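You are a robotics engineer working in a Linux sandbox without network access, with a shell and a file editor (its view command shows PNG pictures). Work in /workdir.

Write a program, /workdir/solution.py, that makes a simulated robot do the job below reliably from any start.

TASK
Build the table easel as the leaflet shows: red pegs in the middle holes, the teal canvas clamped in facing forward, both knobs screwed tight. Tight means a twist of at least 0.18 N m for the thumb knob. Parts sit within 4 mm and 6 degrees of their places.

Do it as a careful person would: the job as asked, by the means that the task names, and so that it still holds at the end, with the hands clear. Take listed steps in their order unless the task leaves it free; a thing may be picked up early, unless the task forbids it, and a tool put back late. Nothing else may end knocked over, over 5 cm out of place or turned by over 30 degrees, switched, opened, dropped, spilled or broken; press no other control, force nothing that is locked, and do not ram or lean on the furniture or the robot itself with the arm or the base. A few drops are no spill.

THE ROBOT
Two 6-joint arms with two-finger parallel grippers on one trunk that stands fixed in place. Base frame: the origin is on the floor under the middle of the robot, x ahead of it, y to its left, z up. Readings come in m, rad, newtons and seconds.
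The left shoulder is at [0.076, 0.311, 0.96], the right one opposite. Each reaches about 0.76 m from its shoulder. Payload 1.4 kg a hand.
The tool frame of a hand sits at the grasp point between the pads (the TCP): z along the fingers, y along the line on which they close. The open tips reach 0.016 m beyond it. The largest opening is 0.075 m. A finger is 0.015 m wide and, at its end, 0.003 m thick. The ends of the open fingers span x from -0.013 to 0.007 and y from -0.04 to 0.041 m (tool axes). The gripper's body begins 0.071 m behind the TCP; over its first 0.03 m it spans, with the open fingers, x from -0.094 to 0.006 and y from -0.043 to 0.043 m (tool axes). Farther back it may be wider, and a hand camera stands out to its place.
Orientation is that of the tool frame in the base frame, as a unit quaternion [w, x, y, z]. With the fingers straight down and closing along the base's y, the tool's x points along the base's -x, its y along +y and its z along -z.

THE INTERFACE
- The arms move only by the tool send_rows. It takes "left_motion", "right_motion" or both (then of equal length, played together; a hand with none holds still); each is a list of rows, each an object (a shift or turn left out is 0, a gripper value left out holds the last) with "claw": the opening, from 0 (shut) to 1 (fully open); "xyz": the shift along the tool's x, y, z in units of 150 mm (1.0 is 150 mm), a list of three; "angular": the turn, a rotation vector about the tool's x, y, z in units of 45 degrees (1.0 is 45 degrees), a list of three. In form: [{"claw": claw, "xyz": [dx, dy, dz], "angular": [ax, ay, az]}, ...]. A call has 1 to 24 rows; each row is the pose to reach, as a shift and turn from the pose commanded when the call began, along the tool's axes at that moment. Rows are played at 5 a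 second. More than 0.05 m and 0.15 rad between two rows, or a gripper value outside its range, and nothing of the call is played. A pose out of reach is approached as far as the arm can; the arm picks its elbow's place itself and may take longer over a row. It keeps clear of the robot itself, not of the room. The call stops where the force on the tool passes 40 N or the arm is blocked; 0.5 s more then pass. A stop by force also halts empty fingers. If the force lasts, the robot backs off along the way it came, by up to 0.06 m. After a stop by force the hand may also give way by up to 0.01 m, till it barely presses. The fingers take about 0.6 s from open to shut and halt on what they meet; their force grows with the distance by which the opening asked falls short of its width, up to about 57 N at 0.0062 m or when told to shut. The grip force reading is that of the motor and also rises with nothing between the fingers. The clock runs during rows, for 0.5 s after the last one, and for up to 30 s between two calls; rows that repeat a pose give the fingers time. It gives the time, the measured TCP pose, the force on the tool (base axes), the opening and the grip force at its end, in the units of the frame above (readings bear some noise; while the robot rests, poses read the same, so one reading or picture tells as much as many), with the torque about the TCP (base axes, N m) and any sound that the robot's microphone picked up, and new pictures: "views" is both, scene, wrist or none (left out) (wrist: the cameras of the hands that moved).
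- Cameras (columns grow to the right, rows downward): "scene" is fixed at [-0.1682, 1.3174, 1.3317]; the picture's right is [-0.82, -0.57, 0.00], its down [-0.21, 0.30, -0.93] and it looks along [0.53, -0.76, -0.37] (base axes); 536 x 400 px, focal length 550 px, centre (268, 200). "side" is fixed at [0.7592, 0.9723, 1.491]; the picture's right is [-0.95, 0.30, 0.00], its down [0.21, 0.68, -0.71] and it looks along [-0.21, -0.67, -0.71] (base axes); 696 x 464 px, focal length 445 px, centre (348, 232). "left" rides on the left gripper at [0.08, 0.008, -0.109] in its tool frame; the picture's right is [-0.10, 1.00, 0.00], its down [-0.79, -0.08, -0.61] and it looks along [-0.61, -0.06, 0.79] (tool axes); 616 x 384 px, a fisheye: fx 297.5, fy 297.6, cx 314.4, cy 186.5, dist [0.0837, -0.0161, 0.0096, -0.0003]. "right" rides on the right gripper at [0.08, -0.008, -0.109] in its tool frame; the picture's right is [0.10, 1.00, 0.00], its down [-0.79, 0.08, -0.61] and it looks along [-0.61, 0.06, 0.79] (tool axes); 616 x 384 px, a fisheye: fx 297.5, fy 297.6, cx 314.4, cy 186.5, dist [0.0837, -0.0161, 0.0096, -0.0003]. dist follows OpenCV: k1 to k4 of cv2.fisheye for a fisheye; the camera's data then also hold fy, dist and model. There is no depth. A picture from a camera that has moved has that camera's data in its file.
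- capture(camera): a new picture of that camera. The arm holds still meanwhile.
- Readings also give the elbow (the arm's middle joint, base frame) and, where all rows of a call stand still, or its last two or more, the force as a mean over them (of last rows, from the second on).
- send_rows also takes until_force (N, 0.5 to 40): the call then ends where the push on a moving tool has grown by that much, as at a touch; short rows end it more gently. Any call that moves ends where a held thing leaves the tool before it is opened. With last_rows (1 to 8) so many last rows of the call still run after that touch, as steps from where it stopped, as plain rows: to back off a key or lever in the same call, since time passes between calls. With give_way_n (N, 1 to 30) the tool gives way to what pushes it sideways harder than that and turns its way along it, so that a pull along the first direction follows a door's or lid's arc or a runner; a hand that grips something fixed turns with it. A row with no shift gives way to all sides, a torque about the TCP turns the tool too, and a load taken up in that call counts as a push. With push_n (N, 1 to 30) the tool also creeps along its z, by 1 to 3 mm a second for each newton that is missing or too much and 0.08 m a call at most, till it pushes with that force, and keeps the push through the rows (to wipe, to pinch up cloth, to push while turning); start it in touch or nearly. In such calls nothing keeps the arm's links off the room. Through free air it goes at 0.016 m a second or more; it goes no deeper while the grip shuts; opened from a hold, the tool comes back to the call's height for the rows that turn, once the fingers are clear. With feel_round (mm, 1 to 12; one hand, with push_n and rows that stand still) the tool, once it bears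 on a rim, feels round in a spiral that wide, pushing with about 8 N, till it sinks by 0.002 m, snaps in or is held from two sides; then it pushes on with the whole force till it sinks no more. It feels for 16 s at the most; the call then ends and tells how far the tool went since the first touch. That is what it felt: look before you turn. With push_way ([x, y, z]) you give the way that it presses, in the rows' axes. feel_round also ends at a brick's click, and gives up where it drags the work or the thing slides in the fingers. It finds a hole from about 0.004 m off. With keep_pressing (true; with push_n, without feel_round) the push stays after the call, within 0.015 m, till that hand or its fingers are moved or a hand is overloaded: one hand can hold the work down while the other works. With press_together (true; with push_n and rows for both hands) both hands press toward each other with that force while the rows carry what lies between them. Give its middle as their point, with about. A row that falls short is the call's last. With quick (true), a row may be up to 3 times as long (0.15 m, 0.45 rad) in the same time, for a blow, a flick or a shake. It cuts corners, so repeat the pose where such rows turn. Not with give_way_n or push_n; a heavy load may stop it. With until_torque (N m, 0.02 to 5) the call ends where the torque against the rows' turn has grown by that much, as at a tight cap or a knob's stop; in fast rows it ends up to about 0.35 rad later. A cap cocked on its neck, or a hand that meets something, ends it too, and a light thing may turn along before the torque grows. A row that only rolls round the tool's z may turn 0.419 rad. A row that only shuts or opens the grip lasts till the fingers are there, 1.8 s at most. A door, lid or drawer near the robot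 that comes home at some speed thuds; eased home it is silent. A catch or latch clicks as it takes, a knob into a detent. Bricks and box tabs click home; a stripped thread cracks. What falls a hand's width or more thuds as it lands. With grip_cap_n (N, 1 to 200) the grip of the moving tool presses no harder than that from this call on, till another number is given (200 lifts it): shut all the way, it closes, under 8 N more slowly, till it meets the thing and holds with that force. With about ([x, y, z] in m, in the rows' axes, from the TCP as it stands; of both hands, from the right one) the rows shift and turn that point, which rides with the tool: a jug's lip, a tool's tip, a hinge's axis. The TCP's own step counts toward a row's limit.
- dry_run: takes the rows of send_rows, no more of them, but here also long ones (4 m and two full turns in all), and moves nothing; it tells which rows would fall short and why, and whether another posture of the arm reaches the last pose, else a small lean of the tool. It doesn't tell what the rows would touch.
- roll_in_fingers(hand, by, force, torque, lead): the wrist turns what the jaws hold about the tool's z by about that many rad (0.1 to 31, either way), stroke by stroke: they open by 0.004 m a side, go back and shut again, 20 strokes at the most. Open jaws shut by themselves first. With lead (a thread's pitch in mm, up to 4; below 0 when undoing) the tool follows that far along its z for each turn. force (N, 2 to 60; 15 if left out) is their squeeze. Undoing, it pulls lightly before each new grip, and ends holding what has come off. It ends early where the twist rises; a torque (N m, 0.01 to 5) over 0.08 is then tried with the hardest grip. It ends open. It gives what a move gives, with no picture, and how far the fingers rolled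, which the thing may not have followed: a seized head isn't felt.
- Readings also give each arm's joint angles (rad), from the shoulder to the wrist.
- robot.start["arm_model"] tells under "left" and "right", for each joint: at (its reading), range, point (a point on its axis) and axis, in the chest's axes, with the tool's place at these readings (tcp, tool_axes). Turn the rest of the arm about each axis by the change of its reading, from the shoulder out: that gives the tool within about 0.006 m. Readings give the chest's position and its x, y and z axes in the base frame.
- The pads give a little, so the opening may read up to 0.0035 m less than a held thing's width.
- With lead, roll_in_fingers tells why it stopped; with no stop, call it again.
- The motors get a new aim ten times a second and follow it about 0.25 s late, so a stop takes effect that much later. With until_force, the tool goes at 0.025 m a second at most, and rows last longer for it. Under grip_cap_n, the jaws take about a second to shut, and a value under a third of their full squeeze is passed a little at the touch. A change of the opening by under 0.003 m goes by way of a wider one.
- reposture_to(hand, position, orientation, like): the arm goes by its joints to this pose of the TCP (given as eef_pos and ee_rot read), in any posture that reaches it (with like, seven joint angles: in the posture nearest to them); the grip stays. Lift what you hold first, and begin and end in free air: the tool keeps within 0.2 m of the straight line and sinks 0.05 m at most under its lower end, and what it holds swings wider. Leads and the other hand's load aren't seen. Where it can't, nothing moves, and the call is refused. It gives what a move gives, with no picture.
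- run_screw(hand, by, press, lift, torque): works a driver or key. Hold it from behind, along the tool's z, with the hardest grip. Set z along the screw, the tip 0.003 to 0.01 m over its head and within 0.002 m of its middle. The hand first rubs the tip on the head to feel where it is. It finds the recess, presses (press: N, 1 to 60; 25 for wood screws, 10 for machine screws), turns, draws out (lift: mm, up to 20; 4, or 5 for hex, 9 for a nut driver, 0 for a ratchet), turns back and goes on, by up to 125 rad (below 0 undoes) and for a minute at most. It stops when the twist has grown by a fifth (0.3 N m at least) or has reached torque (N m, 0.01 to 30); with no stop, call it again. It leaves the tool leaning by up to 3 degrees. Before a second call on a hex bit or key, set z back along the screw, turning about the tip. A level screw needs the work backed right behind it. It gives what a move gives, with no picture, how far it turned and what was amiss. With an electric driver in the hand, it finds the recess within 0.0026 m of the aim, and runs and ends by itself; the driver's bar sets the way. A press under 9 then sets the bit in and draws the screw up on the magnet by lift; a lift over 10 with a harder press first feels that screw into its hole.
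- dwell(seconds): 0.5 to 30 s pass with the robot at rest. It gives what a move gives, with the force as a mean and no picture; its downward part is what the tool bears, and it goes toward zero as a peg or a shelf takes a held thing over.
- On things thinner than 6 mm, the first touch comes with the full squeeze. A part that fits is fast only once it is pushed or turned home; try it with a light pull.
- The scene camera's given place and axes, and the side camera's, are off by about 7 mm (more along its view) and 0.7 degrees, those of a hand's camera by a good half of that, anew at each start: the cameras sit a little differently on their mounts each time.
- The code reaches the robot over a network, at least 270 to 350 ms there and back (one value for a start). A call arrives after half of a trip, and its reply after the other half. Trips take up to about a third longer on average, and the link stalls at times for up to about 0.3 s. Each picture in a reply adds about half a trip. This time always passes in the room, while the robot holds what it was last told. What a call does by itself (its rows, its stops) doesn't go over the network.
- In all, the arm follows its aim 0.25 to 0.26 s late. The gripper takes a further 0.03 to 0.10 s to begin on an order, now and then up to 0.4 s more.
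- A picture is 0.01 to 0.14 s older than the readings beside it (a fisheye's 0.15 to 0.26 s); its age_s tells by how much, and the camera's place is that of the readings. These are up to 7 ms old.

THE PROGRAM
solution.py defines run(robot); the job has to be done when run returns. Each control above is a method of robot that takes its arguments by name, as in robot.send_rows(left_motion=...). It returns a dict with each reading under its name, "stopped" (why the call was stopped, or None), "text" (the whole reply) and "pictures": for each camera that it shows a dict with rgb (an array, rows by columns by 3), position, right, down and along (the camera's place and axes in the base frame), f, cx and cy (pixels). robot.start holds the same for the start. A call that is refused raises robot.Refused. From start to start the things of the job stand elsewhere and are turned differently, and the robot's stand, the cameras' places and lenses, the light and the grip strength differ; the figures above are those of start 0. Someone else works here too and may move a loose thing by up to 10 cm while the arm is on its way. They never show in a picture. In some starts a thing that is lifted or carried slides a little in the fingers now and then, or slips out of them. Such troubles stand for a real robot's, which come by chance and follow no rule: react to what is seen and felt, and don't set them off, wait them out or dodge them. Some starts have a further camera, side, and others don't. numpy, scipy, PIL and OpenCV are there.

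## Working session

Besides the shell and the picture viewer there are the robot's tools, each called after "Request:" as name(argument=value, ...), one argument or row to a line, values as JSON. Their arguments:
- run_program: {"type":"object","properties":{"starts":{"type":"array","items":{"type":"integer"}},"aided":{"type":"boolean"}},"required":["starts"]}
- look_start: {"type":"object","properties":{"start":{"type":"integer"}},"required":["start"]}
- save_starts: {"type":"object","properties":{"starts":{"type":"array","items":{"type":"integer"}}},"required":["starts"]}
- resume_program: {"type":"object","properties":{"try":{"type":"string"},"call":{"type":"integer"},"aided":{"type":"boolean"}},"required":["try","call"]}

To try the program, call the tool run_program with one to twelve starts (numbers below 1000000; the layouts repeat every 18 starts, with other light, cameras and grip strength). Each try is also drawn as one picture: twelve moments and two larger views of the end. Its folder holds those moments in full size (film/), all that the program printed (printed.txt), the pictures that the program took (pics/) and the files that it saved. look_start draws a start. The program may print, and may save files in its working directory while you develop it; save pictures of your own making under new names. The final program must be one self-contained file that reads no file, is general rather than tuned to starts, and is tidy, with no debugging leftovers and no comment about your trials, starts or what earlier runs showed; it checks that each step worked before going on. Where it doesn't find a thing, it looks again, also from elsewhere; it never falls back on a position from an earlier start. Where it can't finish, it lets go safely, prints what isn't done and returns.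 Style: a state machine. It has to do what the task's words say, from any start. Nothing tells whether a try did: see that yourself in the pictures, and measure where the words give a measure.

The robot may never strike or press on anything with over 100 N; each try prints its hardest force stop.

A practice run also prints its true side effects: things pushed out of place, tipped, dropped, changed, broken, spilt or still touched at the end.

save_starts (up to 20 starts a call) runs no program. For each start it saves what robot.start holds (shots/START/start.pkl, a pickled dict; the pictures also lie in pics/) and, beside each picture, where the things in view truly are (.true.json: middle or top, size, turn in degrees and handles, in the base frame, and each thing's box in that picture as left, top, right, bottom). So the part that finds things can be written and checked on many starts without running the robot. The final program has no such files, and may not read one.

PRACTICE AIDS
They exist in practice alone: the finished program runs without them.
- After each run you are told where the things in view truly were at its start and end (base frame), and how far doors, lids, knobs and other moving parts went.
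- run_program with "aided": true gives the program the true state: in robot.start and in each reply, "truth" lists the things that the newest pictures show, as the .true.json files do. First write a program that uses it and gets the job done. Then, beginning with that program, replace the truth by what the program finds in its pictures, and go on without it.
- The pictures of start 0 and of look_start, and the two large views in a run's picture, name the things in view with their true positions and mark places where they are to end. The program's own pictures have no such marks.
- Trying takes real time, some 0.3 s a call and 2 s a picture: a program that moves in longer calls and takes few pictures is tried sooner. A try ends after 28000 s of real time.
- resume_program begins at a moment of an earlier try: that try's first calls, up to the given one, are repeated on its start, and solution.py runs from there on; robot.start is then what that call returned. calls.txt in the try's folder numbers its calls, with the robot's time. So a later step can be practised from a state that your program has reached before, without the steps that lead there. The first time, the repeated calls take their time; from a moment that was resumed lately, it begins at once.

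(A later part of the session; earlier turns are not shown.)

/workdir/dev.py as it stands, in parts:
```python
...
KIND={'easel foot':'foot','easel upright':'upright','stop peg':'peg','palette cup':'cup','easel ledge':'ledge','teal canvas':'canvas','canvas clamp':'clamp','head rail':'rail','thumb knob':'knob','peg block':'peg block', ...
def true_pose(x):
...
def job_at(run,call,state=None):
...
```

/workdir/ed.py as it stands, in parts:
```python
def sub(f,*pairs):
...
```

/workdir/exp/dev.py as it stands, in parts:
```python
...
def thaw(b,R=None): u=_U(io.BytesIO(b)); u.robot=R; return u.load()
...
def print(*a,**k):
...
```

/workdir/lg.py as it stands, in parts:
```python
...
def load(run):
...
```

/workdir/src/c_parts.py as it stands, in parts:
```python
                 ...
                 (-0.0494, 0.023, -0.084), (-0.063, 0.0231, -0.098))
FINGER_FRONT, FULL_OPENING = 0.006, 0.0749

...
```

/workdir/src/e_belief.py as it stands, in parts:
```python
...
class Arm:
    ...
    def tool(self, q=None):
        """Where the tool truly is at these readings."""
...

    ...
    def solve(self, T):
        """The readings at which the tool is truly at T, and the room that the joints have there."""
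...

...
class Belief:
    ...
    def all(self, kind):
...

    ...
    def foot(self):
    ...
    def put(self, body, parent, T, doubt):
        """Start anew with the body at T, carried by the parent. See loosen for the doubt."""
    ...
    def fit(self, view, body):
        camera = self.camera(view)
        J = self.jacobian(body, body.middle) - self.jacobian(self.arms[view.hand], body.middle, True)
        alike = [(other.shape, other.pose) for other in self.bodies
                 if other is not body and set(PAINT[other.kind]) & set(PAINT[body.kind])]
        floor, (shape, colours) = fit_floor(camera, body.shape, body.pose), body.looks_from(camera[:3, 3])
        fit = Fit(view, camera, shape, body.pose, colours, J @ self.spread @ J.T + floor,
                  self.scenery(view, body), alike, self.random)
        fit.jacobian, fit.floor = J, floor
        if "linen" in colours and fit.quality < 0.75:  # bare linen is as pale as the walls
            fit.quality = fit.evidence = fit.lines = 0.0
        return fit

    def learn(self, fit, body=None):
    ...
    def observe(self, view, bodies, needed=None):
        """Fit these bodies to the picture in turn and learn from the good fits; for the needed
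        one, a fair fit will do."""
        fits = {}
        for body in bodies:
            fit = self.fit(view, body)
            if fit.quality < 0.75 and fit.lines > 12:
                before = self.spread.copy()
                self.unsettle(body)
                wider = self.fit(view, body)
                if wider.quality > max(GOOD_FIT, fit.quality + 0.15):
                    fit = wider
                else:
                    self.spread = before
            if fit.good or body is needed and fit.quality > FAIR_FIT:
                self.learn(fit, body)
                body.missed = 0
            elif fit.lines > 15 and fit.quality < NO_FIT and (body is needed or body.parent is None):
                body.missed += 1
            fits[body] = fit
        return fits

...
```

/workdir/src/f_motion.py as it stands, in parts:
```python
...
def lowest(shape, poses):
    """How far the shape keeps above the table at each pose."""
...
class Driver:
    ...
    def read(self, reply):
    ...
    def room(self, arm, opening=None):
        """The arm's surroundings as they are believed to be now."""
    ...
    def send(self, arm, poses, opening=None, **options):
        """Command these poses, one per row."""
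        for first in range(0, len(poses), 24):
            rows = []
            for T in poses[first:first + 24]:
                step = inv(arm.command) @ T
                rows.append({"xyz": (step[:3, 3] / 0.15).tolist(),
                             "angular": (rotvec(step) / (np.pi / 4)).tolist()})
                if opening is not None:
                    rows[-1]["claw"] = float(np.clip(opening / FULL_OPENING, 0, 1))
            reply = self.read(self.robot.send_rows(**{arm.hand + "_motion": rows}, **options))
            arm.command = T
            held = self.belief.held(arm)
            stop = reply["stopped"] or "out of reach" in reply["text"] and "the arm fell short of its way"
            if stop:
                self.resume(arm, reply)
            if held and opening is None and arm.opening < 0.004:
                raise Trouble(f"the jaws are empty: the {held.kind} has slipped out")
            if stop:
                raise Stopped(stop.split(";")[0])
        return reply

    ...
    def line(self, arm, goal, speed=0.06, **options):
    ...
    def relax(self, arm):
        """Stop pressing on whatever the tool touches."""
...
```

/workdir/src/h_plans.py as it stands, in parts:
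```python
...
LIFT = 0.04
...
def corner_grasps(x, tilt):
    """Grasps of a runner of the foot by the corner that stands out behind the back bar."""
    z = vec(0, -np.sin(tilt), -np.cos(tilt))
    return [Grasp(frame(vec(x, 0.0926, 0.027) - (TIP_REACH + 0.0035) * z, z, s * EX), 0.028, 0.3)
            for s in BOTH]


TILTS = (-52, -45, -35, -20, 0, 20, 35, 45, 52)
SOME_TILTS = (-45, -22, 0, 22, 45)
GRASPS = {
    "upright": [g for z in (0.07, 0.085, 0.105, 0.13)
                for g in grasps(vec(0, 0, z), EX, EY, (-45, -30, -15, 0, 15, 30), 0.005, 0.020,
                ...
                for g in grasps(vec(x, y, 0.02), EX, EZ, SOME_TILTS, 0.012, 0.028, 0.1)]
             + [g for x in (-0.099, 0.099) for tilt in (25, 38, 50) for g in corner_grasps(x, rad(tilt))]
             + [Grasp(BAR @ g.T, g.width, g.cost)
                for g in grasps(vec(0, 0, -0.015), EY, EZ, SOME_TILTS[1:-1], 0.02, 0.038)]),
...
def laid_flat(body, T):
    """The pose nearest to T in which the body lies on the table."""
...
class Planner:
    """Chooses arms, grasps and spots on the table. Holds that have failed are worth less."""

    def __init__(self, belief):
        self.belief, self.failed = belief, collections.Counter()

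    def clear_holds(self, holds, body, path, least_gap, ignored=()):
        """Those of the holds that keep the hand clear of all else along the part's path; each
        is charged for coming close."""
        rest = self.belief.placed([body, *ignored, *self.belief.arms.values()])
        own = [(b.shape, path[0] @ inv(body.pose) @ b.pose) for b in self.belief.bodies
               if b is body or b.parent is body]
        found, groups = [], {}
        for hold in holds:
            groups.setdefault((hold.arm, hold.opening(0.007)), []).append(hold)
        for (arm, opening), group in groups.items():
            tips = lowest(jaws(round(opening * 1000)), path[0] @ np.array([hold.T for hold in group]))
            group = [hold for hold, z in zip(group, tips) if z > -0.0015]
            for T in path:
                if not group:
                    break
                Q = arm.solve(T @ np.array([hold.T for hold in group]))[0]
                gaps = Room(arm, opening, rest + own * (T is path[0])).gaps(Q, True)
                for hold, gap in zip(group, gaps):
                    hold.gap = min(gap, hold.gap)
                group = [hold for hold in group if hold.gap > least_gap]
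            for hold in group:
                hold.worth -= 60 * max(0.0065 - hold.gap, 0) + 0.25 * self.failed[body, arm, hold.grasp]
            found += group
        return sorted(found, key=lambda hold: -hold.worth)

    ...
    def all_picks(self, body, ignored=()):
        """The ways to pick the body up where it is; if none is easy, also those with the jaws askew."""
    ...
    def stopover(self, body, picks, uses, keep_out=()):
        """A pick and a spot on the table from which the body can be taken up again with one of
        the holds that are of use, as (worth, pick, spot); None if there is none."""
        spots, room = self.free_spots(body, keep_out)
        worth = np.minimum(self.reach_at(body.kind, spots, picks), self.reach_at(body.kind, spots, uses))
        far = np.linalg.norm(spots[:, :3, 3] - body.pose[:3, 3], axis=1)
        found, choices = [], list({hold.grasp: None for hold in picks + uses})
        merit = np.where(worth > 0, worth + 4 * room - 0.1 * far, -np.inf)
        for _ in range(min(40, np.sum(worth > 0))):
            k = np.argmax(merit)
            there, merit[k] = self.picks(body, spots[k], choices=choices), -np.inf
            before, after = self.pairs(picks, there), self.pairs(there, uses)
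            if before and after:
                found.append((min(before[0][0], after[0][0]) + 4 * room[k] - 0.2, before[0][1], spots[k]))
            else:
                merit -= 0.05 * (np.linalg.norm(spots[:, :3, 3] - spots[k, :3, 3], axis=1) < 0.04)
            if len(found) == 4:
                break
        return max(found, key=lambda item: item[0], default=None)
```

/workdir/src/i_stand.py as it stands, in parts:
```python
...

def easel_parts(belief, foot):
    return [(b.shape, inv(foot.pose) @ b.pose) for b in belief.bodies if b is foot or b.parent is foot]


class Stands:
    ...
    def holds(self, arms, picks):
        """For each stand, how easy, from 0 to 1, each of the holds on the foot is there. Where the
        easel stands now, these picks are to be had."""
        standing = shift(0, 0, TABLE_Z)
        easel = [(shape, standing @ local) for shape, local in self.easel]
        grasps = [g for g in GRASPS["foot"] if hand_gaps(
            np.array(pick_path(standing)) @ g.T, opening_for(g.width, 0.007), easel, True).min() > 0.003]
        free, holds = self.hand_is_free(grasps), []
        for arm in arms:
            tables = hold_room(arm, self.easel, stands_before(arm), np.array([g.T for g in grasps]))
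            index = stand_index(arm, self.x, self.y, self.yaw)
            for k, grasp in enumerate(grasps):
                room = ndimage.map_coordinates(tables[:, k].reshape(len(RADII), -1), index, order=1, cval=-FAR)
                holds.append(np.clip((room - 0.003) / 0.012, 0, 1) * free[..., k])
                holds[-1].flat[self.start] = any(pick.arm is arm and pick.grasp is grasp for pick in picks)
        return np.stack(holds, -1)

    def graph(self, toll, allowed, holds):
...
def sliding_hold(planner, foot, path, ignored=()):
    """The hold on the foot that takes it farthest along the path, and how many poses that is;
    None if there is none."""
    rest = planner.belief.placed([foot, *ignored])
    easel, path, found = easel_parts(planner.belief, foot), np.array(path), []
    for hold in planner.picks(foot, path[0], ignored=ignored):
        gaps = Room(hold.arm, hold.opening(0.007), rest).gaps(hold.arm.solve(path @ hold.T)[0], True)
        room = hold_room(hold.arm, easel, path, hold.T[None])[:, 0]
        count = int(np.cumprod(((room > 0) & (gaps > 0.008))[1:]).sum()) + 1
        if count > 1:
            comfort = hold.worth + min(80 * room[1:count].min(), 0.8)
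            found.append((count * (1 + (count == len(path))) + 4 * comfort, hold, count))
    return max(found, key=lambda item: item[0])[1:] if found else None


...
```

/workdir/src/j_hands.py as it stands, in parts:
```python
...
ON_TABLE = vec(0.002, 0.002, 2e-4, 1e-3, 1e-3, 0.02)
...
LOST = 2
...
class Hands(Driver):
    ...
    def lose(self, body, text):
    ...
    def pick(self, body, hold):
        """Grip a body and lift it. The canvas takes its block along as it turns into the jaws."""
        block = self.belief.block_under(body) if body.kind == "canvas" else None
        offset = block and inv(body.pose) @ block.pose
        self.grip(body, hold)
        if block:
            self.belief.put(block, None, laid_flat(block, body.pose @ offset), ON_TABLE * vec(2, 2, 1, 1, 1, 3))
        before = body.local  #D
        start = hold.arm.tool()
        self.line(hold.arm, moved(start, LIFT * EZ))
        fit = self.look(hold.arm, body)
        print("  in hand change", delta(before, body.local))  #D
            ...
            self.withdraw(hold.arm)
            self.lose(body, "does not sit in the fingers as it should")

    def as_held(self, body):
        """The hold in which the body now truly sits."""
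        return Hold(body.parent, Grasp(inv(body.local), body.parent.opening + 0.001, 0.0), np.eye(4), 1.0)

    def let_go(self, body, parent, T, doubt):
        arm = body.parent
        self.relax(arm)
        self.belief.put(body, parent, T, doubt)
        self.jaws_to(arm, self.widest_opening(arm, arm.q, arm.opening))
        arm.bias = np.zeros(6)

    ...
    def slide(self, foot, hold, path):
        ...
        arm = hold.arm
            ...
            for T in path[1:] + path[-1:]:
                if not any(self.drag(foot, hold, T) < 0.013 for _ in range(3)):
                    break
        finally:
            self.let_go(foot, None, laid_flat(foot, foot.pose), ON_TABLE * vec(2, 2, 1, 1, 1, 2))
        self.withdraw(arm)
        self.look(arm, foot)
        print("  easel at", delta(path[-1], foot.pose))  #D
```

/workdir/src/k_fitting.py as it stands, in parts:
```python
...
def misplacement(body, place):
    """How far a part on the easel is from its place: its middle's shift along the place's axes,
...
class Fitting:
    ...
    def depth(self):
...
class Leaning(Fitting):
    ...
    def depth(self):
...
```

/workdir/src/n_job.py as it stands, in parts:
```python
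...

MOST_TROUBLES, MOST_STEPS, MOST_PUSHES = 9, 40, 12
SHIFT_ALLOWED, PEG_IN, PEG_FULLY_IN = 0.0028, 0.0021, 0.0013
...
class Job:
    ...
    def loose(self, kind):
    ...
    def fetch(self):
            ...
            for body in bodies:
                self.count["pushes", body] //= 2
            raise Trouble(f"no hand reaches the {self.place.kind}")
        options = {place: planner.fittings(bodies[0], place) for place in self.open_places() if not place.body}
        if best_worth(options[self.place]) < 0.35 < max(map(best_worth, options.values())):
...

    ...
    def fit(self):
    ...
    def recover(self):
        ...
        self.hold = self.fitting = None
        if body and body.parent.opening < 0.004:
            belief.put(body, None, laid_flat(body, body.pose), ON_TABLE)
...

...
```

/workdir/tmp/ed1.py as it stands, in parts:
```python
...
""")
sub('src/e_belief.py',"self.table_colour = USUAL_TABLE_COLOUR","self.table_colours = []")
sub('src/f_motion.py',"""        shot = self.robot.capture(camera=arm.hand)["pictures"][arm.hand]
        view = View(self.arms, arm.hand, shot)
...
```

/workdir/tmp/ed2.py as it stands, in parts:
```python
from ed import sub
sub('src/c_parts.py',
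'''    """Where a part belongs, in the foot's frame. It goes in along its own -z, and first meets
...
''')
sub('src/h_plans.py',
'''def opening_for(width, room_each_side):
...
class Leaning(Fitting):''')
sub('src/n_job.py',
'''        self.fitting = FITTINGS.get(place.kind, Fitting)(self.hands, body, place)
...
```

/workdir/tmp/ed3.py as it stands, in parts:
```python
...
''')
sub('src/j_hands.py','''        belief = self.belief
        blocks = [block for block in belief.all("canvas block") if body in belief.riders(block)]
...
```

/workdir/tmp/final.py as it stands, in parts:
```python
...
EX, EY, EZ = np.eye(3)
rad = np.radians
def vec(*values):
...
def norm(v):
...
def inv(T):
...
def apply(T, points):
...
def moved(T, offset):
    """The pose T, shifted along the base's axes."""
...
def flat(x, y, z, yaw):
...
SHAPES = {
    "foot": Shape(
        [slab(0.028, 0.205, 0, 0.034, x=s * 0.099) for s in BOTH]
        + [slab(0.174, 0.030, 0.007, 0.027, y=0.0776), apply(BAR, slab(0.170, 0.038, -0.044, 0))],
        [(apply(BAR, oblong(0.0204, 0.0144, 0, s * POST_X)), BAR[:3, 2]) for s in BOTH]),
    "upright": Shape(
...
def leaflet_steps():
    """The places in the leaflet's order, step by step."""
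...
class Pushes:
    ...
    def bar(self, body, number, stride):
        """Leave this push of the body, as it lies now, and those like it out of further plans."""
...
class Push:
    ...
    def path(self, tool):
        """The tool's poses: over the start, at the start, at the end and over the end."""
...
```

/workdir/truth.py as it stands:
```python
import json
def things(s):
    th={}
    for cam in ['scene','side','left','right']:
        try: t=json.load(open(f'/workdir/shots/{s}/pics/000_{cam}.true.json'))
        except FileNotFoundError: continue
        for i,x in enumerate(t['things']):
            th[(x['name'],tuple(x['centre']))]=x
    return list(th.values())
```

View /workdir/tmp/a.png

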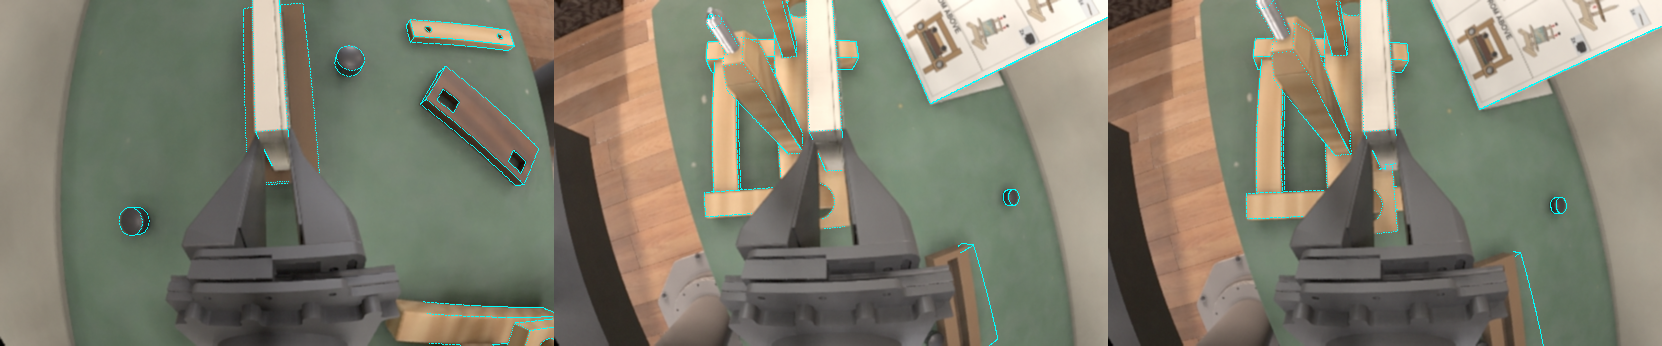

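```bash
cd /workdir; python3 - <<'E'
from ed import sub
sub('src/e_belief.py','''        fit.jacobian, fit.floor = J, floor
        if "linen" in colours and fit.quality < 0.75:  # bare linen is as pale as the walls
            fit.quality = fit.evidence = fit.lines = 0.0
        return fit
''','''        fit.jacobian, fit.floor, fit.doubtful = J, floor, fit.quality < 0.75 and fit.lines > 12
        if "linen" in colours and fit.quality < 0.75:  # bare linen is as pale as the walls
            fit.quality = fit.evidence = fit.lines = 0.0
        return fit
''','''            if fit.quality < 0.75 and fit.lines > 12:
''','''            if fit.doubtful and (fit.lines or isinstance(body.parent, Arm)):
''')
sub('src/j_hands.py','''            self.lose(body, "does not sit in the fingers as it should")
''','''            self.lose(body, "does not sit in the fingers as it should")
        lack = LIFT - np.diff(lowest(body.shape, np.array([body.last_rest, body.pose])))[0]
        higher = moved(hold.arm.tool(), lack * EZ)
        if lack > 0.012 and hold.arm.solve(higher)[1] > 0.02:
            self.line(hold.arm, higher)
''','''< 0.013 for _ in range(3)):''','''< 0.013 for _ in range(4)):''',
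'''        arm = body.parent
        self.relax(arm)
        self.belief.put(body, parent, T, doubt)
''','''        arm = body.parent
        if arm.opening > EMPTY:
            self.relax(arm)
        self.belief.put(body, parent, T, doubt)
''','''        finally:
            self.let_go(foot, None, laid_flat(foot, foot.pose), ON_TABLE * vec(2, 2, 1, 1, 1, 2))
''','''        finally:
            foot.missed = LOST * (arm.opening < EMPTY)
            self.let_go(foot, None, laid_flat(foot, foot.pose), ON_TABLE * vec(2, 2, 1, 1, 1, 2))
''')
sub('src/f_motion.py','arm.opening < 0.004:','arm.opening < EMPTY:')
sub('src/n_job.py','body.parent.opening < 0.004:','body.parent.opening < EMPTY:',
'''                self.count["pushes", body] //= 2
''','''                self.count["pushes", body] //= 2
                planner.crowded[body] += 1
''','MOST_TROUBLES, MOST_STEPS, MOST_PUSHES = 9, 40, 12','MOST_TROUBLES, MOST_STEPS, MOST_PUSHES = 12, 70, 12')
sub('src/c_parts.py','FINGER_FRONT, FULL_OPENING = 0.006, 0.0749','FINGER_FRONT, FULL_OPENING, EMPTY = 0.006, 0.0749, 0.004')
sub('src/h_plans.py','''    """Chooses arms, grasps and spots on the table. Holds that have failed are worth less."""

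    def __init__(self, belief):
        self.belief, self.failed = belief, collections.Counter()
''','''    """Chooses arms, grasps and spots on the table. Holds that have failed are worth less. The
    more often a body was found too crowded to be picked up, the closer the hand may cut it."""

    def __init__(self, belief):
        self.belief, self.failed, self.crowded = belief, collections.Counter(), collections.Counter()
''','''        found, groups = [], {}
''','''        found, groups = [], {}
        daring = min(self.crowded[body], 3) * (body.parent is None and np.allclose(path[0], body.pose))
''','''hold.gap > least_gap]''','''hold.gap > least_gap - 0.002 * daring]''',
'''                hold.worth -= 60 * max(0.0065 - hold.gap, 0) + 0.25 * self.failed[body, arm, hold.grasp]
''','''                hold.worth -= 60 * max(0.0065 - hold.gap, 0) / (1 + daring) + 0.25 * self.failed[body, arm, hold.grasp]
''','''        merit = np.where(worth > 0, worth + 4 * room - 0.1 * far, -np.inf)
''','''        edge = np.maximum(self.belief.table.depth(spots[:, :3, 3]) + 0.125, 0)
        safety = 4 * room - (6 if body.kind == "peg" else 2) * edge
        merit = np.where(worth > 0, worth + safety - 0.1 * far, -np.inf)
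''','''after[0][0]) + 4 * room[k] - 0.2,''','''after[0][0]) + safety[k] - 0.2,''',
'''             + [g for x in (-0.099, 0.099) for tilt in (25, 38, 50) for g in corner_grasps(x, rad(tilt))]
''','''             + CORNER_GRASPS
''','''SOME_TILTS = (-45, -22, 0, 22, 45)
''','''SOME_TILTS = (-45, -22, 0, 22, 45)
CORNER_GRASPS = [g for x in (-0.099, 0.099) for tilt in (25, 38, 50) for g in corner_grasps(x, rad(tilt))]
''','''stands out behind the back bar."""''','''stands out behind the back bar; they
    slip off more easily than others."""''')
sub('src/i_stand.py','''                holds[-1].flat[self.start] = any(pick.arm is arm and pick.grasp is grasp for pick in picks)
''','''                holds[-1].flat[self.start] = any(pick.arm is arm and pick.grasp is grasp for pick in picks)
                holds[-1] *= firmness(grasp)
''','''            found.append((count * (1 + (count == len(path))) + 4 * comfort, hold, count))''',
'''            found.append((count * (1 + (count == len(path))) * firmness(hold.grasp) + 4 * comfort, hold, count))''',
'''def easel_parts(''','''def firmness(grasp):
    return 0.4 if grasp in CORNER_GRASPS else 1.0


def easel_parts(''')
E
sed -n 1,93p src/g_survey.py | grep -n "table" ; grep -n "def table_of" -A28 src/*.py | cut -c1-170
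```

```text
5:# Joint angles, in degrees, from which the hands' cameras see the whole table between them.
19:def table_outline(belief, views):
20:    """The table's top as a flat solid, from where the pictures show its colour."""
28:                  & (sample(view.likeness(("table",)), pixels) > 0.6))
53:    Q = Q[np.argsort(hidden(point, eyes, screens, 0.0), kind="stable")[:250]]
58:    """How well the arm's camera would show each of these points on the table from a posture."""
```

```bash
cd /workdir; for d in runs/026_*; do echo $d $(tail -1 $d/log.txt) $(stat -c %y $d/log.txt | cut -c12-19) $(wc -l < $d/calls.txt) $(grep -c capture $d/calls.txt); done; ls -la runs/026_start148 | head -20; cat exp/dev.py | head -80; export OMP_NUM_THREADS=1 OPENBLAS_NUM_THREADS=1; cat > tmp/v2.py <<'E'
from tmp.top import *
J=job_at('runs/026_start160',681,'SWEEP'); B=J.belief
J.planner.crowded=collections.Counter()
k=J.loose('knob')[0]
for n in range(4):
    J.planner.crowded[k]=n
    p=J.planner.all_picks(k); print(n,len(p),[(round(h.worth,2),round(h.gap*1e3,1)) for h in p[:4]])
E
PYTHONPATH=$PYTHONPATH:/workdir python3 tmp/v2.py
```

```text
runs/026_start148 end: t 2320 done 12 of 12 cpu 162 rss 320 15:50:08 992 272
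runs/026_start158 end: t 3148 done 11 of 12 cpu 212 rss 338 16:02:54 1315 364
runs/026_start159 end: t 3226 done 12 of 12 cpu 171 rss 355 16:03:48 1409 365
runs/026_start160 end: t 1557 done 9 of 12 cpu 117 rss 332 15:38:23 682 216
runs/026_start161 end: t 1968 done 12 of 12 cpu 109 rss 320 15:44:24 854 221
runs/026_start162 end: t 2686 done 12 of 12 cpu 179 rss 332 15:56:27 1167 307
runs/026_start165 end: t 2196 done 12 of 12 cpu 137 rss 349 15:48:30 972 252
runs/026_start167 end: t 855 done 2 of 12 cpu 110 rss 339 15:23:31 306 113
runs/026_start168 end: t 1932 done 12 of 12 cpu 132 rss 352 15:44:46 836 227
runs/026_start170 end: t 562 done 3 of 12 cpu 164 rss 353 15:22:41 224 88
runs/026_start172 end: t 2310 done 9 of 12 cpu 195 rss 336 15:49:23 971 305
runs/026_start174 end: t 2574 done 12 of 12 cpu 177 rss 341 15:52:39 1128 292
total 197052
drwxr-xr-x   4 agent agent     4096 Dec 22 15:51 .
drwxr-xr-x 117 agent agent     4096 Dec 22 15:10 ..
-rw-r--r--   1 agent agent    21704 Jan  1  1970 calls.txt
drwxr-xr-x   2 agent agent     4096 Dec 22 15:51 film
-rw-r--r--   1 agent agent  1364798 Jan  1  1970 film.png
-rw-r--r--   1 agent agent 35016479 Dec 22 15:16 log.pkl
-rw-r--r--   1 agent agent    63089 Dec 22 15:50 log.txt
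-rw-r--r--   1 agent agent 35098220 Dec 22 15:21 log_0135.pkl
-rw-r--r--   1 agent agent 35086725 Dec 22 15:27 log_0258.pkl
-rw-r--r--   1 agent agent 35152895 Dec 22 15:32 log_0404.pkl
-rw-r--r--   1 agent agent 35047647 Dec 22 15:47 log_0537.pkl
-rw-r--r--   1 agent agent 24653245 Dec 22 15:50 log_0918.pkl
drwxr-xr-x   2 agent agent    20480 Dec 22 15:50 pics
-rw-r--r--   1 agent agent      167 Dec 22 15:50 printed.txt
-rw-r--r--   1 agent agent   194135 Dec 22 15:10 solution.py
import pickle, time as _time, os, traceback
KIND={'easel foot':'foot','easel upright':'upright','stop peg':'peg','palette cup':'cup','easel ledge':'ledge','teal canvas':'canvas','canvas clamp':'clamp','head rail':'rail','thumb knob':'knob','peg block':'peg block','canvas block':'canvas block','easel leaflet':'leaflet'}
def true_pose(x):
    c=x['centre'];y=rad(x['yaw']);k=KIND[x['name']]
    if k=='upright': return flat(c[0],c[1],0.747,y)@turn(EX,-np.pi/2)@shift(0,0,-0.1335)@turn(EZ,np.pi)
    if k=='peg': return flat(*c,y)@turn(EX,rad(x['tilt']))@shift(0,0,0.002)
    return flat(c[0],c[1],x['foot_top_z'][0],y)
def down(h,p,tilt,roll=0.0,yaw=0.0):
    d=np.array(p)-arm_base(h); a=np.arctan2(d[1],d[0])+rad(yaw)
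    return pose(rotation(EZ*a)@rotation(-EY*rad(tilt))@TOOL_DOWN@rotation(EZ*rad(roll)),p)
def run(robot):
    R=Logged(robot)
    np.set_printoptions(precision=1,suppress=True,linewidth=200,formatter={'float':lambda x:'%6.1f'%x})
    try: main(R)
    except Exception as e: print(traceback.format_exc()); say("FAILED",repr(e))
    finally: R.dump()
#STATE
import io
class _P(pickle.Pickler):
    def persistent_id(self,o):
        if isinstance(o,Shape): return next((('shape',k) for k,v in SHAPES.items() if v is o),None)
        if isinstance(o,View): return ('none',0)
        if type(o).__name__=='Logged': return ('robot',0)
        if isinstance(o,type) and o.__name__ in globals() and globals()[o.__name__] is o: return ('class',o.__name__)
class _U(pickle.Unpickler):
    robot=None
    def persistent_load(self,p): return {'shape':lambda:SHAPES[p[1]],'robot':lambda:self.robot,'class':lambda:globals()[p[1]],'none':lambda:None}[p[0]]()
def freeze(o): f=io.BytesIO(); _P(f).dump(o); return f.getvalue()
def thaw(b,R=None): u=_U(io.BytesIO(b)); u.robot=R; return u.load()
def save_state(R,D,name):
    open('ck_%s.pkl'%name,'wb').write(freeze((R.calls,D))); print('CK',name,'call',R.calls)
def load_state(R,path):
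    R.calls,D=thaw(open('/workdir/runs/'+path+'.pkl','rb').read(),R); return D
def show(F): return ' '.join('%s %.2f/%d'%(b.kind[:3],f.quality,f.lines) for b,f in F.items() if f.lines>4)
def delta(A,B_):
    E=inv(A)@B_; return np.r_[E[:3,3]*1e3,np.degrees(rotvec(E))]
def tr(r,name): return [(x['centre'],x['yaw'],x['tilt']) for x in r.get('truth',[]) if KIND[x['name']]==name]
_out=None
def print(*a,**k):
    global _out
    import builtins
    if not os.getcwd().startswith("/workdir/runs") and "start" not in os.getcwd(): return builtins.print(*a,**k)
    _out=_out or open("log.txt","w"); builtins.print(*a,file=_out,flush=True)
def say(*a):
    import builtins; builtins.print(*a); print(*a)
def _seen(self,arm,view,fits):
    self.last_arm=arm
    print('  look',arm.hand[0],self.robot.calls,show(fits)); self.robot.note('state',(self.robot.calls,freeze(self.belief)))
Hands.seen=_seen
0 0 []
1 8 [(np.float64(0.85), np.float64(2.6)), (np.float64(0.84), np.float64(2.6)), (np.float64(0.84), np.float64(1.8)), (np.float64(0.83), np.float64(1.9))]
2 12 [(np.float64(0.89), np.float64(2.6)), (np.float64(0.88), np.float64(1.8)), (np.float64(0.88), np.float64(2.6)), (np.float64(0.88), np.float64(1.9))]
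3 18 [(np.float64(0.91), np.float64(2.6)), (np.float64(0.91), np.float64(1.8)), (np.float64(0.9), np.float64(2.6)), (np.float64(0.9), np.float64(1.2))]
```

```bash
cd /workdir; cat > tmp/tm.py <<'E'
import glob,sys,collections
tot=collections.Counter()
for f in sorted(glob.glob(sys.argv[1]+'/log.txt')):
    L=[l.split() for l in open(f) if l.startswith('==')]
    c=collections.Counter()
    for a,b in zip(L,L[1:]): c[a[1]+(' '+a[2] if a[1] in('FIT','CHECK') else '')]+=int(b[7])-int(a[7])
    print(f[5:17],' '.join('%s %d'%kv for kv in c.most_common(7))); tot+=c
print(tot.most_common())
E
python3 tmp/tm.py 'runs/026_*'; grep -h "stroke" runs/026_*/log.txt | tr '\n' ';'; grep -A22 "  stroke" runs/026_start159/log.txt | grep -v look | cut -c1-60 | head -20; grep -n "TIGHTEN" runs/026_start159/log.txt
```

```text
026_start148 TIGHTEN 730 FETCH 433 ARRANGE 138 FIT knob 136 FIT upright 125 FIT peg 103 FIT cup 90
026_start158 TIGHTEN 850 FETCH 408 FIT ledge 341 SWEEP 309 ARRANGE 266 SEARCH 177 FIT upright 108
026_start159 TIGHTEN 847 FIT upright 637 FETCH 497 ARRANGE 249 CHECK peg 242 FIT ledge 105 FIT peg 84
026_start160 FETCH 369 TIGHTEN 278 FIT canvas 176 FIT upright 106 FIT peg 97 SWEEP 77 ARRANGE 66
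026_start161 TIGHTEN 689 FETCH 440 FIT upright 104 ARRANGE 103 FIT peg 98 FIT knob 95 FIT ledge 93
026_start162 TIGHTEN 771 FETCH 411 SWEEP 355 ARRANGE 288 FIT upright 90 FIT peg 90 CHECK peg 90
026_start165 TIGHTEN 727 FETCH 479 FIT upright 181 FIT peg 135 ARRANGE 117 FIT cup 99 FIT knob 89
026_start167 SEARCH 548 FETCH 167 FIT upright 85 SURVEY 48 CHOOSE 0 SWEEP 0 CHECK upright 0
026_start168 TIGHTEN 580 FETCH 401 ARRANGE 144 FIT knob 117 FIT upright 106 FIT peg 104 FIT ledge 78
026_start170 FETCH 168 FIT peg 113 SEARCH 104 FIT upright 92 SURVEY 50 CHOOSE 0 SWEEP 0
026_start172 SEARCH 570 TIGHTEN 383 FETCH 335 ARRANGE 131 SWEEP 106 FIT peg 104 FIT knob 103
026_start174 FETCH 753 TIGHTEN 722 ARRANGE 223 FIT peg 106 FIT ledge 99 FIT upright 91 FIT cup 89
[('TIGHTEN', 6577), ('FETCH', 4861), ('FIT upright', 1813), ('ARRANGE', 1725), ('SEARCH', 1717), ('FIT peg', 1133), ('FIT ledge', 1109), ('FIT knob', 935), ('SWEEP', 924), ('FIT cup', 654), ('FIT clamp', 601), ('SURVEY', 600), ('FIT canvas', 582), ('CHECK peg', 533), ('FIT rail', 488), ('INSPECT', 211), ('PUT_DOWN', 210), ('CHECK canvas', 174), ('RECOVER', 115), ('CLEAR', 102), ('CHECK clamp', 84), ('TIDY', 76)]
  stroke left [ 162.0  276.0   52.0];  stroke left [ 180.0  282.0   45.0];  stroke left [ 156.0  246.0   52.0];  stroke left [ 150.0  270.0   52.0];  stroke left [ 162.0  234.0   52.0];  stroke left [ 144.0  258.0   52.0];  stroke left [ 336.0  516.0   15.0];  stroke left [ 270.0  390.0   45.0];  stroke left [ 276.0  396.0   52.0];  stroke left [ 168.0  258.0   52.0];  stroke left [ 162.0  276.0   52.0];  stroke left [ 150.0  258.0   52.0];  stroke left [ 156.0  270.0   45.0];  stroke left [ 348.0  504.0   15.0];  stroke left [ 342.0  480.0   25.0];  stroke left [ 144.0  258.0   52.0];  stroke left [  36.0  186.0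   15.0];  stroke left [  36.0  186.0   15.0];  stroke left [  36.0  186.0   15.0];  stroke left [  36.0  186.0   15.0];  stroke left [  36.0  186.0   15.0];  stroke left [ 174.0  276.0   52.0];  stroke left [ 180.0  294.0   52.0];  stroke left [ 162.0  234.0   52.0]
  grip miss [  -0.6    0.6    0.5    0.0   -0.2   -0.0]
  opening 26.4
  turned 72 False depth 5.7 [([0.603, 0.179, 1.024], 120.0, 
  grip miss [  -0.1   -0.1    0.1    0.0   -0.2    0.1]
  opening 26.7
  turned 71 False depth 5.5 [([0.603, 0.179, 1.024], 47.0, 1
  grip miss [  -0.9   -1.1   -0.1    0.0   -0.4   -0.2]
  opening 26.6
  turned 72 False depth 5.3 [([0.603, 0.179, 1.024], -23.0, 
  grip miss [  -1.8   -0.4    0.1    0.1   -0.3   -0.2]
  opening 26.5
  turned 72 False depth 4.9 [([0.602, 0.179, 1.023], -96.0, 
  grip miss [  -1.2    0.3    0.1    0.1   -0.2   -0.3]
  opening 26.3
  turned 71 False depth 4.7 [([0.603, 0.179, 1.023], -167.0,
  grip miss [  -1.2    0.4   -0.2   -0.2   -0.2   -0.1]
  opening 26.3
  turned 72 False depth 4.5 [([0.603, 0.179, 1.023], 122.0, 
--
898:== TIGHTEN knob 8 call 786 t 1750 cpu 112
1050:== TIGHTEN knob 9 call 1030 t 2296 cpu 119
```

```bash
cd /workdir; export OMP_NUM_THREADS=1 OPENBLAS_NUM_THREADS=1; cat tmp/fin.py; grep -n "misplacement canvas\|^== [A-Z]* canvas" runs/026_start162/log.txt | awk '{k=$0; sub(/^[0-9]*:/,"",k); if(k!=p)print; p=k}' | cut -c1-100 | head -70
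```

```text
# true final offsets of all parts, from the last truth of each
exec(open('/workdir/dev.py').read())
PL=sum(leaflet_steps(),[])
for run in sorted(glob.glob(sys.argv[1])):
    last={}; F=None; blocks={}
    for name,kw,r in load(run):
        if name=='note' or not isinstance(r,dict): continue
        for x in r.get('truth',[]):
            if KIND[x['name']]=='foot': F=x
        for x in r.get('truth',[]):
            k=KIND[x['name']]
            if 'block' in k: blocks.setdefault(k,[x,x])[1]=x
            if F and k in ('upright','peg','ledge','canvas','clamp','rail','knob','cup') and any(KIND[y['name']]=='foot' for y in r['truth']):
                T=true_pose(F); c=apply(inv(T),x['centre'])
                P=min((p for p in PL if p.kind==k),key=lambda p:norm(apply(p.local,SHAPES[k].middle)-c)); d=(apply(inv(P.local),c)-SHAPES[k].middle)*1e3
                if norm(d)<25: last[PL.index(P)]=(k,d,x['tilt'])
    print(run[-3:],' '.join('%s(%.0f,%.0f,%.0f;%d)'%(k[:3],*d,t) for _,(k,d,t) in sorted(last.items())))
    print('     ',[(k,round(norm(np.array(a['centre'])-b['centre'])*1e3),b['yaw']-a['yaw']) for k,(a,b) in blocks.items()])
480:== SWEEP canvas 5 call 405 t 971 cpu 103
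482:== CHOOSE canvas 5 call 405 t 971 cpu 103
483:== FETCH canvas 5 call 405 t 971 cpu 103
492:== FIT canvas 5 call 415 t 997 cpu 106
513:== CHOOSE canvas 5 call 441 t 1043 cpu 110
514:== CHECK canvas 5 call 441 t 1043 cpu 110
515:  misplacement canvas [  -0.8    1.1   -0.6] 2.0
517:== CHOOSE canvas 5 call 441 t 1043 cpu 110
518:  misplacement canvas [  -0.8    1.1   -0.6] 2.0
566:  misplacement canvas [  -0.8    0.4   -0.6] 1.7
609:  misplacement canvas [  -0.8    0.3   -0.6] 1.7
807:  misplacement canvas [  -0.5    0.3   -0.6] 1.8
887:  misplacement canvas [  -0.4    0.3   -0.7] 1.7
900:  misplacement canvas [  -0.3    0.2   -0.7] 1.4
905:  misplacement canvas [  -0.3    0.3   -0.6] 1.3
940:  misplacement canvas [  -0.2    0.5   -0.6] 1.1
979:  misplacement canvas [  -0.3    0.5   -0.6] 1.1
1002:  misplacement canvas [   2.0   -1.4    5.4] 1.8
1003:== CHECK canvas 5 call 1043 t 2414 cpu 155
1004:  misplacement canvas [   2.0   -1.4    5.4] 1.8
1007:  misplacement canvas [  -0.4    1.2    1.8] 0.9
1008:== CHOOSE canvas 5 call 1049 t 2431 cpu 157
1009:  misplacement canvas [  -0.4    1.2    1.8] 0.9
1025:  misplacement canvas [  -0.8    0.9    1.8] 0.9
1075:  misplacement canvas [  -1.1    0.8    1.7] 0.9
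1111:  misplacement canvas [  -0.6    0.0    1.3] 0.9
1122:  misplacement canvas [  -0.7   -0.0    1.5] 0.8
1136:  misplacement canvas [  -0.7    0.0    1.4] 0.8
```

```bash
cd /workdir; export OMP_NUM_THREADS=1 OPENBLAS_NUM_THREADS=1; cat > tmp/cv.py <<'E'
# true and believed offset of the canvas over time
exec(open('/workdir/dev.py').read())
PL=sum(leaflet_steps(),[]); P=[p for p in PL if p.kind=='canvas'][0]
for run in sorted(glob.glob(sys.argv[1])):
    d=None; prev=None; print(run)
    for name,kw,r in load(run):
        if name=='note':
            if kw['what']=='state' and d is not None and norm(d)<12:
                B=thaw(r[1]); c=B.all('canvas')[0]
                if c.parent is B.foot:
                    m=misplacement(c,P)[0]*1e3; v=np.r_[d,m]
                    if prev is None or np.abs(v-prev)[[0,3,5]].max()>1.4: print('  ',r[0],'true',d,'believed',m); prev=v
            continue
        if not isinstance(r,dict): continue
        t={KIND[x['name']]:x for x in r.get('truth',[])}
        if 'foot' in t and 'canvas' in t: d=(apply(inv(true_pose(t['foot'])@P.local),t['canvas']['centre'])-SHAPES['canvas'].middle)*1e3
    if prev is not None: print('   end',d,m)
E
python3 tmp/cv.py 'runs/026_start16[28]'; python3 tmp/cv.py 'runs/026_start158'; sed -n '979,1008p;1122,1140p' runs/026_start162/log.txt | cut -c1-160
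```

```text
runs/026_start162
   440 true [  -0.7   -0.6   -1.2] believed [  -0.2    1.7    0.1]
   1032 true [  -1.0    1.6   -0.7] believed [   0.3    0.9    2.8]
   1034 true [  -1.0    1.6   -0.7] believed [   1.1    1.0    4.8]
   1046 true [  -1.1    0.8   -0.9] believed [  -0.3    0.1    1.8]
   1134 true [  -3.8    1.4   -0.8] believed [  -0.8    0.3    1.7]
   end [  -3.8    1.4   -0.8] [  -0.7    0.0    1.4]
runs/026_start168
   327 true [  -1.4   -1.0   -1.3] believed [  -0.4   -0.1   -0.9]
   end [  -1.6   -0.2   -1.1] [  -1.4   -0.7   -1.3]
runs/026_start158
   577 true [  -1.3    0.5   -1.0] believed [   1.4   -0.9   -0.1]
   580 true [  -1.3    0.5   -1.0] believed [  -1.6   -0.5   -0.4]
   1281 true [   0.4    1.6   -0.7] believed [  -1.2   -1.4    0.3]
   1304 true [  -2.5    1.1   -0.8] believed [  -1.2   -1.4    0.3]
   end [  -2.5    1.1   -0.8] [  -1.2   -1.4    0.3]
  misplacement canvas [  -0.3    0.5   -0.6] 1.1
== FETCH cup 10 call 1029 t 2381 cpu 150
  fetch cup 0.47 False
Trouble while trying to pick up the next part: no hand can bring the cup to its place
   at unblock:3645 < fetch:3624
== RECOVER cup 10 call 1029 t 2381 cpu 152
== CHOOSE cup 10 call 1029 t 2381 cpu 152
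  misplacement canvas [  -0.3    0.5   -0.6] 1.1
== FETCH cup 10 call 1029 t 2381 cpu 152
  fetch cup 0.47 False
== ARRANGE cup 10 call 1029 t 2381 cpu 152
   way 11 [ 500.2  179.5] 121 2 []
  slide left 53 9 of 11
  look l 1032 foo 0.94/92 led 0.85/50 can 0.69/31
  look l 1034 foo 0.91/108 led 0.88/43 can 0.70/13
  grip miss [  -0.1   -1.3    0.5    0.2    0.1   -0.0]
  opening 27.7
  slid [  -9.8  -12.2   -2.9   -0.7   -0.9    3.3] [  -8.7   -1.3    2.1   -1.0   -9.7  -29.5]
  slid [  -9.6  -11.3   -2.4   -0.7   -0.7    3.2] [ -16.5    0.0    4.0   -2.5  -18.9  -57.5]
  slid [  -9.4  -10.9   -2.2   -0.6   -0.8    3.2] [ -24.2    0.8    5.6   -3.3  -26.2  -85.5]
  look l 1043 foo 0.92/93 led 0.82/44 can 0.84/38 cup 0.87/5
  easel at [  57.3  -75.3    0.1   -0.0   -0.0   74.4]
== CHOOSE cup 10 call 1043 t 2414 cpu 155
  misplacement canvas [   2.0   -1.4    5.4] 1.8
== CHECK canvas 5 call 1043 t 2414 cpu 155
  misplacement canvas [   2.0   -1.4    5.4] 1.8
  look l 1046 foo 0.95/64 lea 0.65/38 led 0.88/45 upr 0.73/21 upr 0.96/22 can 0.73/68 cla 0.90/88 rai 0.82/33 cup 0.75/8
  look r 1049 foo 0.79/97 lea 0.73/93 led 0.87/58 upr 0.92/44 upr 1.00/9 can 0.93/66 cla 0.71/29 rai 0.88/23 cup 0.84/24 kno 0.90/21
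  misplacement canvas [  -0.4    1.2    1.8] 0.9
== CHOOSE canvas 5 call 1049 t 2431 cpu 157
  misplacement canvas [  -0.7   -0.0    1.5] 0.8
== CHECK peg 3 call 1156 t 2651 cpu 177
  misplacement peg [   0.5   -0.4    0.2] 4.3
  misplacement peg [   0.5   -0.4    0.2] 4.3
== CHOOSE peg 3 call 1156 t 2651 cpu 177
  misplacement canvas [  -0.7   -0.0    1.5] 0.8
== INSPECT peg 3 call 1156 t 2651 cpu 177
  look l 1160 foo 0.94/108 led 0.83/48 upr 0.96/14 upr 0.89/15 can 0.71/71 cla 0.75/49 rai 0.72/45 cup 0.96/23 kno 0.82/25
  look r 1165 foo 0.93/35 lea 0.66/31 led 0.91/55 upr 0.92/78 upr 0.98/81 can 0.97/63 cla 0.54/80 rai 0.93/47 cup 0.68/19 peg 0.75/4
  misplacement upright [  -0.1    0.7   -0.0] 0.5
  misplacement upright [   0.4    0.7    0.2] 0.5
  misplacement peg [   0.0   -0.6    0.0] 3.9
  misplacement peg [   0.5   -0.4    0.1] 4.3
  misplacement ledge [   0.4    0.4   -1.6] 4.3
  misplacement canvas [  -0.7    0.0    1.4] 0.8
  misplacement clamp [   0.1    2.1   -1.1] 1.1
  misplacement rail [   0.1    2.2   -0.2] 0.6
  misplacement knob [   0.1    1.9    0.2] 1.2
  misplacement knob [   0.8    1.8    0.5] 0.3
```

```bash
cd /workdir; export OMP_NUM_THREADS=1 OPENBLAS_NUM_THREADS=1; cat > tmp/cv2.py <<'E'
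exec(open('/workdir/dev.py').read())
PL=sum(leaflet_steps(),[]); P=[p for p in PL if p.kind=='canvas'][0]
for run in sorted(glob.glob(sys.argv[1])):
    d=None; prev=None; n=0; out=[]; st=''
    for name,kw,r in load(run):
        if name=='note':
            if kw['what']=='job': st=r[1]
            continue
        n+=1
        if not isinstance(r,dict): continue
        t={KIND[x['name']]:x for x in r.get('truth',[])}
        if 'foot' in t and 'canvas' in t:
            d=(apply(inv(true_pose(t['foot'])@P.local),t['canvas']['centre'])-SHAPES['canvas'].middle)*1e3
            if norm(d)<8 and (prev is None or abs(d[0]-prev)>1.25): out.append('%d %s %.1f'%(n,st,d[0])); prev=d[0]
    print(run[-3:],'; '.join(out),'end %.1f'%d[0])
E
python3 tmp/cv2.py 'runs/026_*'; sed -n '1075,1112p' runs/026_start162/log.txt | cut -c1-160; grep -n "ON_EASEL" src/*.py | head -3
```

```text
  misplacement canvas [  -1.1    0.8    1.7] 0.9
== FETCH cup 10 call 1114 t 2567 cpu 170
  fetch cup 0.59 False
  take cup 0.91 right 9 skew 0 
  look r 1116 foo 0.77/108 lea 0.63/37 led 0.85/49 upr 0.89/65 upr 0.92/61 can 0.90/132 cla 0.85/39 peg 0.89/24 cup 0.88/26 peg 0.62/4
  look r 1118 foo 0.79/74 lea 0.56/17 led 0.99/52 upr 0.92/81 upr 0.90/59 can 0.94/140 cla 0.67/4 peg 0.89/39 cup 0.83/24 peg 0.76/5
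  grip miss [   0.5    0.6    0.7   -0.1   -0.0   -0.1]
  opening 36.2
  look r 1124 foo 0.66/77 lea 0.55/21 led 0.94/61 upr 0.94/59 upr 0.93/61 can 0.97/142 cla 0.84/6 peg 0.93/43 cup 0.81/15 peg 0.74/4
  in hand change [  -0.2   -0.0   -0.3    0.0    0.4   -0.0]
== FIT cup 10 call 1124 t 2589 cpu 171
  look r 1126 foo 0.71/65 lea 0.60/152 led 0.89/96 upr 0.92/47 upr 0.98/27 can 0.82/29 cla 0.54/23 cup 0.61/15
  look l 1129 foo 0.85/69 lea 0.78/14 led 0.86/101 upr 0.94/52 upr 0.93/68 can 0.90/37 cla 0.86/36 cup 0.37/15 cup 0.70/7 peg 0.97/4
  look r 1131 foo 0.79/93 lea 0.61/150 led 0.87/84 upr 0.89/53 upr 0.99/24 can 0.75/28 cla 0.38/13 cup 0.50/15
  look l 1132 foo 0.92/59 lea 0.94/10 led 0.91/101 upr 0.96/51 upr 0.91/73 can 0.91/37 cla 0.87/36 cup 0.38/15 cup 0.73/5 peg 0.73/4
lined [   4.9    3.6   13.5   -0.6    0.0    0.7] bias [  -4.5    5.9    5.2   -6.8    4.5   -4.4]
  look r 1134 foo 0.82/111 lea 0.60/146 led 0.85/79 upr 0.81/56 upr 0.97/23 can 0.79/25 cla 0.21/8 cup 0.47/15
  look l 1135 foo 0.90/59 lea 0.70/18 led 0.93/83 upr 0.93/50 upr 0.87/78 can 0.90/37 cla 0.88/36 cup 0.34/15 cup 0.59/9 peg 0.59/4
lined [   1.1    4.6    0.5    0.9    0.5    0.4] bias [  -5.5   -0.1   10.8  -11.5    3.3   -5.9]
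  look r 1137 foo 0.84/104 lea 0.61/147 led 0.88/78 upr 0.89/58 upr 0.96/28 can 0.85/25 cla 0.35/8 cup 0.47/15
  look l 1138 foo 0.92/59 lea 0.68/20 led 0.85/102 upr 0.94/50 upr 0.88/83 can 0.90/37 cla 0.87/36 cup 0.36/15 cup 0.74/8 peg 0.64/4
lined [   0.3   -0.8    2.5   -0.0    0.1    0.0] bias [  -5.9   -6.7   20.4  -15.9    3.1   -6.6]
 in [   1.1   -4.3   17.3   -1.0   -0.4   -0.2]
 adv 13.3 [  -0.8   -1.1    8.0    0.2    0.3   -0.5]
  look r 1141 foo 0.83/140 lea 0.62/145 led 0.91/63 upr 0.87/63 upr 0.96/30 can 0.81/24 cla 0.14/7 cup 0.47/15
  look l 1142 foo 0.92/59 lea 0.71/17 led 0.91/68 upr 0.97/49 upr 0.87/83 can 0.98/37 cla 0.87/35 cup 0.37/15 cup 0.50/8 peg 0.62/4
seen [   0.3    0.1    8.9    2.0    2.7   -0.4] [([0.438, 0.296, 0.85], -119.0, 8), ([0.574, 0.136, 0.861], -129.0, 9)]
  entered cup 0 [   0.3   -0.2]
 adv 3.9 [  -2.7    0.5    1.1    0.0    0.1   -0.2]
  look r 1144 foo 0.78/133 lea 0.64/144 led 0.95/62 upr 0.92/63 upr 0.92/31 can 0.82/23 cup 0.51/15
  look l 1145 foo 0.89/61 lea 0.64/22 led 0.92/79 upr 0.96/52 upr 0.89/85 can 0.99/38 cla 0.88/34 cup 0.37/15 cup 0.67/8 peg 0.61/4
seen [  -0.7    0.7    3.5   -1.8   -1.1    0.3] [([0.436, 0.296, 0.85], -115.0, 8), ([0.574, 0.136, 0.852], -128.0, 11)]
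  look r 1149 foo 0.78/122 lea 0.62/135 led 0.89/63 upr 0.82/38 upr 0.96/33 can 0.78/43 cla 0.85/5 cup 0.48/21
  look l 1150 foo 0.90/60 lea 0.66/20 led 0.89/78 upr 0.97/52 upr 0.89/90 can 0.99/38 cla 0.88/34 cup 0.36/15 cup 0.64/17 peg 0.65/4
released [  -0.6   -1.0    1.4   -0.2    0.6    0.3] [([0.437, 0.296, 0.851], -123.0, 8), ([0.575, 0.135, 0.85], -136.0, 8)] [([0.493, 0.205, 0.769], 131.0, 0)]
== CHOOSE cup 10 call 1150 t 2631 cpu 175
  misplacement canvas [  -0.6    0.0    1.3] 0.9
== CHECK cup 10 call 1150 t 2631 cpu 175
src/ga_finding.py:7:ON_EASEL = vec(0.002, 0.002, 0.003, 0.02, 0.02, 0.015)
src/ga_finding.py:151:        evidence, lines = support(belief, views, place.kind, T, ON_EASEL)
src/ga_finding.py:182:        belief.put(body, belief.foot, T, ON_EASEL)Traceback (most recent call last):
  File "/workdir/tmp/cv2.py", line 1, in <module>
    exec(open('/workdir/dev.py').read())
    ~~~~^^^^^^^^^^^^^^^^^^^^^^^^^^^^^^^^
  File "<string>", line 3, in <module>
  File "/workdir/lg.py", line 1, in <module>
    import pickle, cv2, numpy as np, glob, sys
  File "/workdir/tmp/cv2.py", line 1, in <module>
    exec(open('/workdir/dev.py').read())
    ~~~~^^^^^^^^^^^^^^^^^^^^^^^^^^^^^^^^
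  File "<string>", line 6, in <module>
  File "/workdir/src/c_parts.py", line 13, in <module>
    BAR = shift(0, -0.0132, 0.0548) @ turn(EX, -LEAN)
                                      ~~~~^^^^^^^^^^^
  File "/workdir/src/a_geom.py", line 58, in turn
    return pose(rotation(unit(axis) * angle))
                ~~~~~~~~^^^^^^^^^^^^^^^^^^^^
  File "/workdir/src/a_geom.py", line 37, in rotation
    return cv2.Rodrigues(np.array(vector, float))[0]
           ^^^^^^^^^^^^^
AttributeError: module 'cv2' has no attribute 'Rodrigues' (consider renaming '/workdir/tmp/cv2.py' if it has the same name as a library you intended to import)
```

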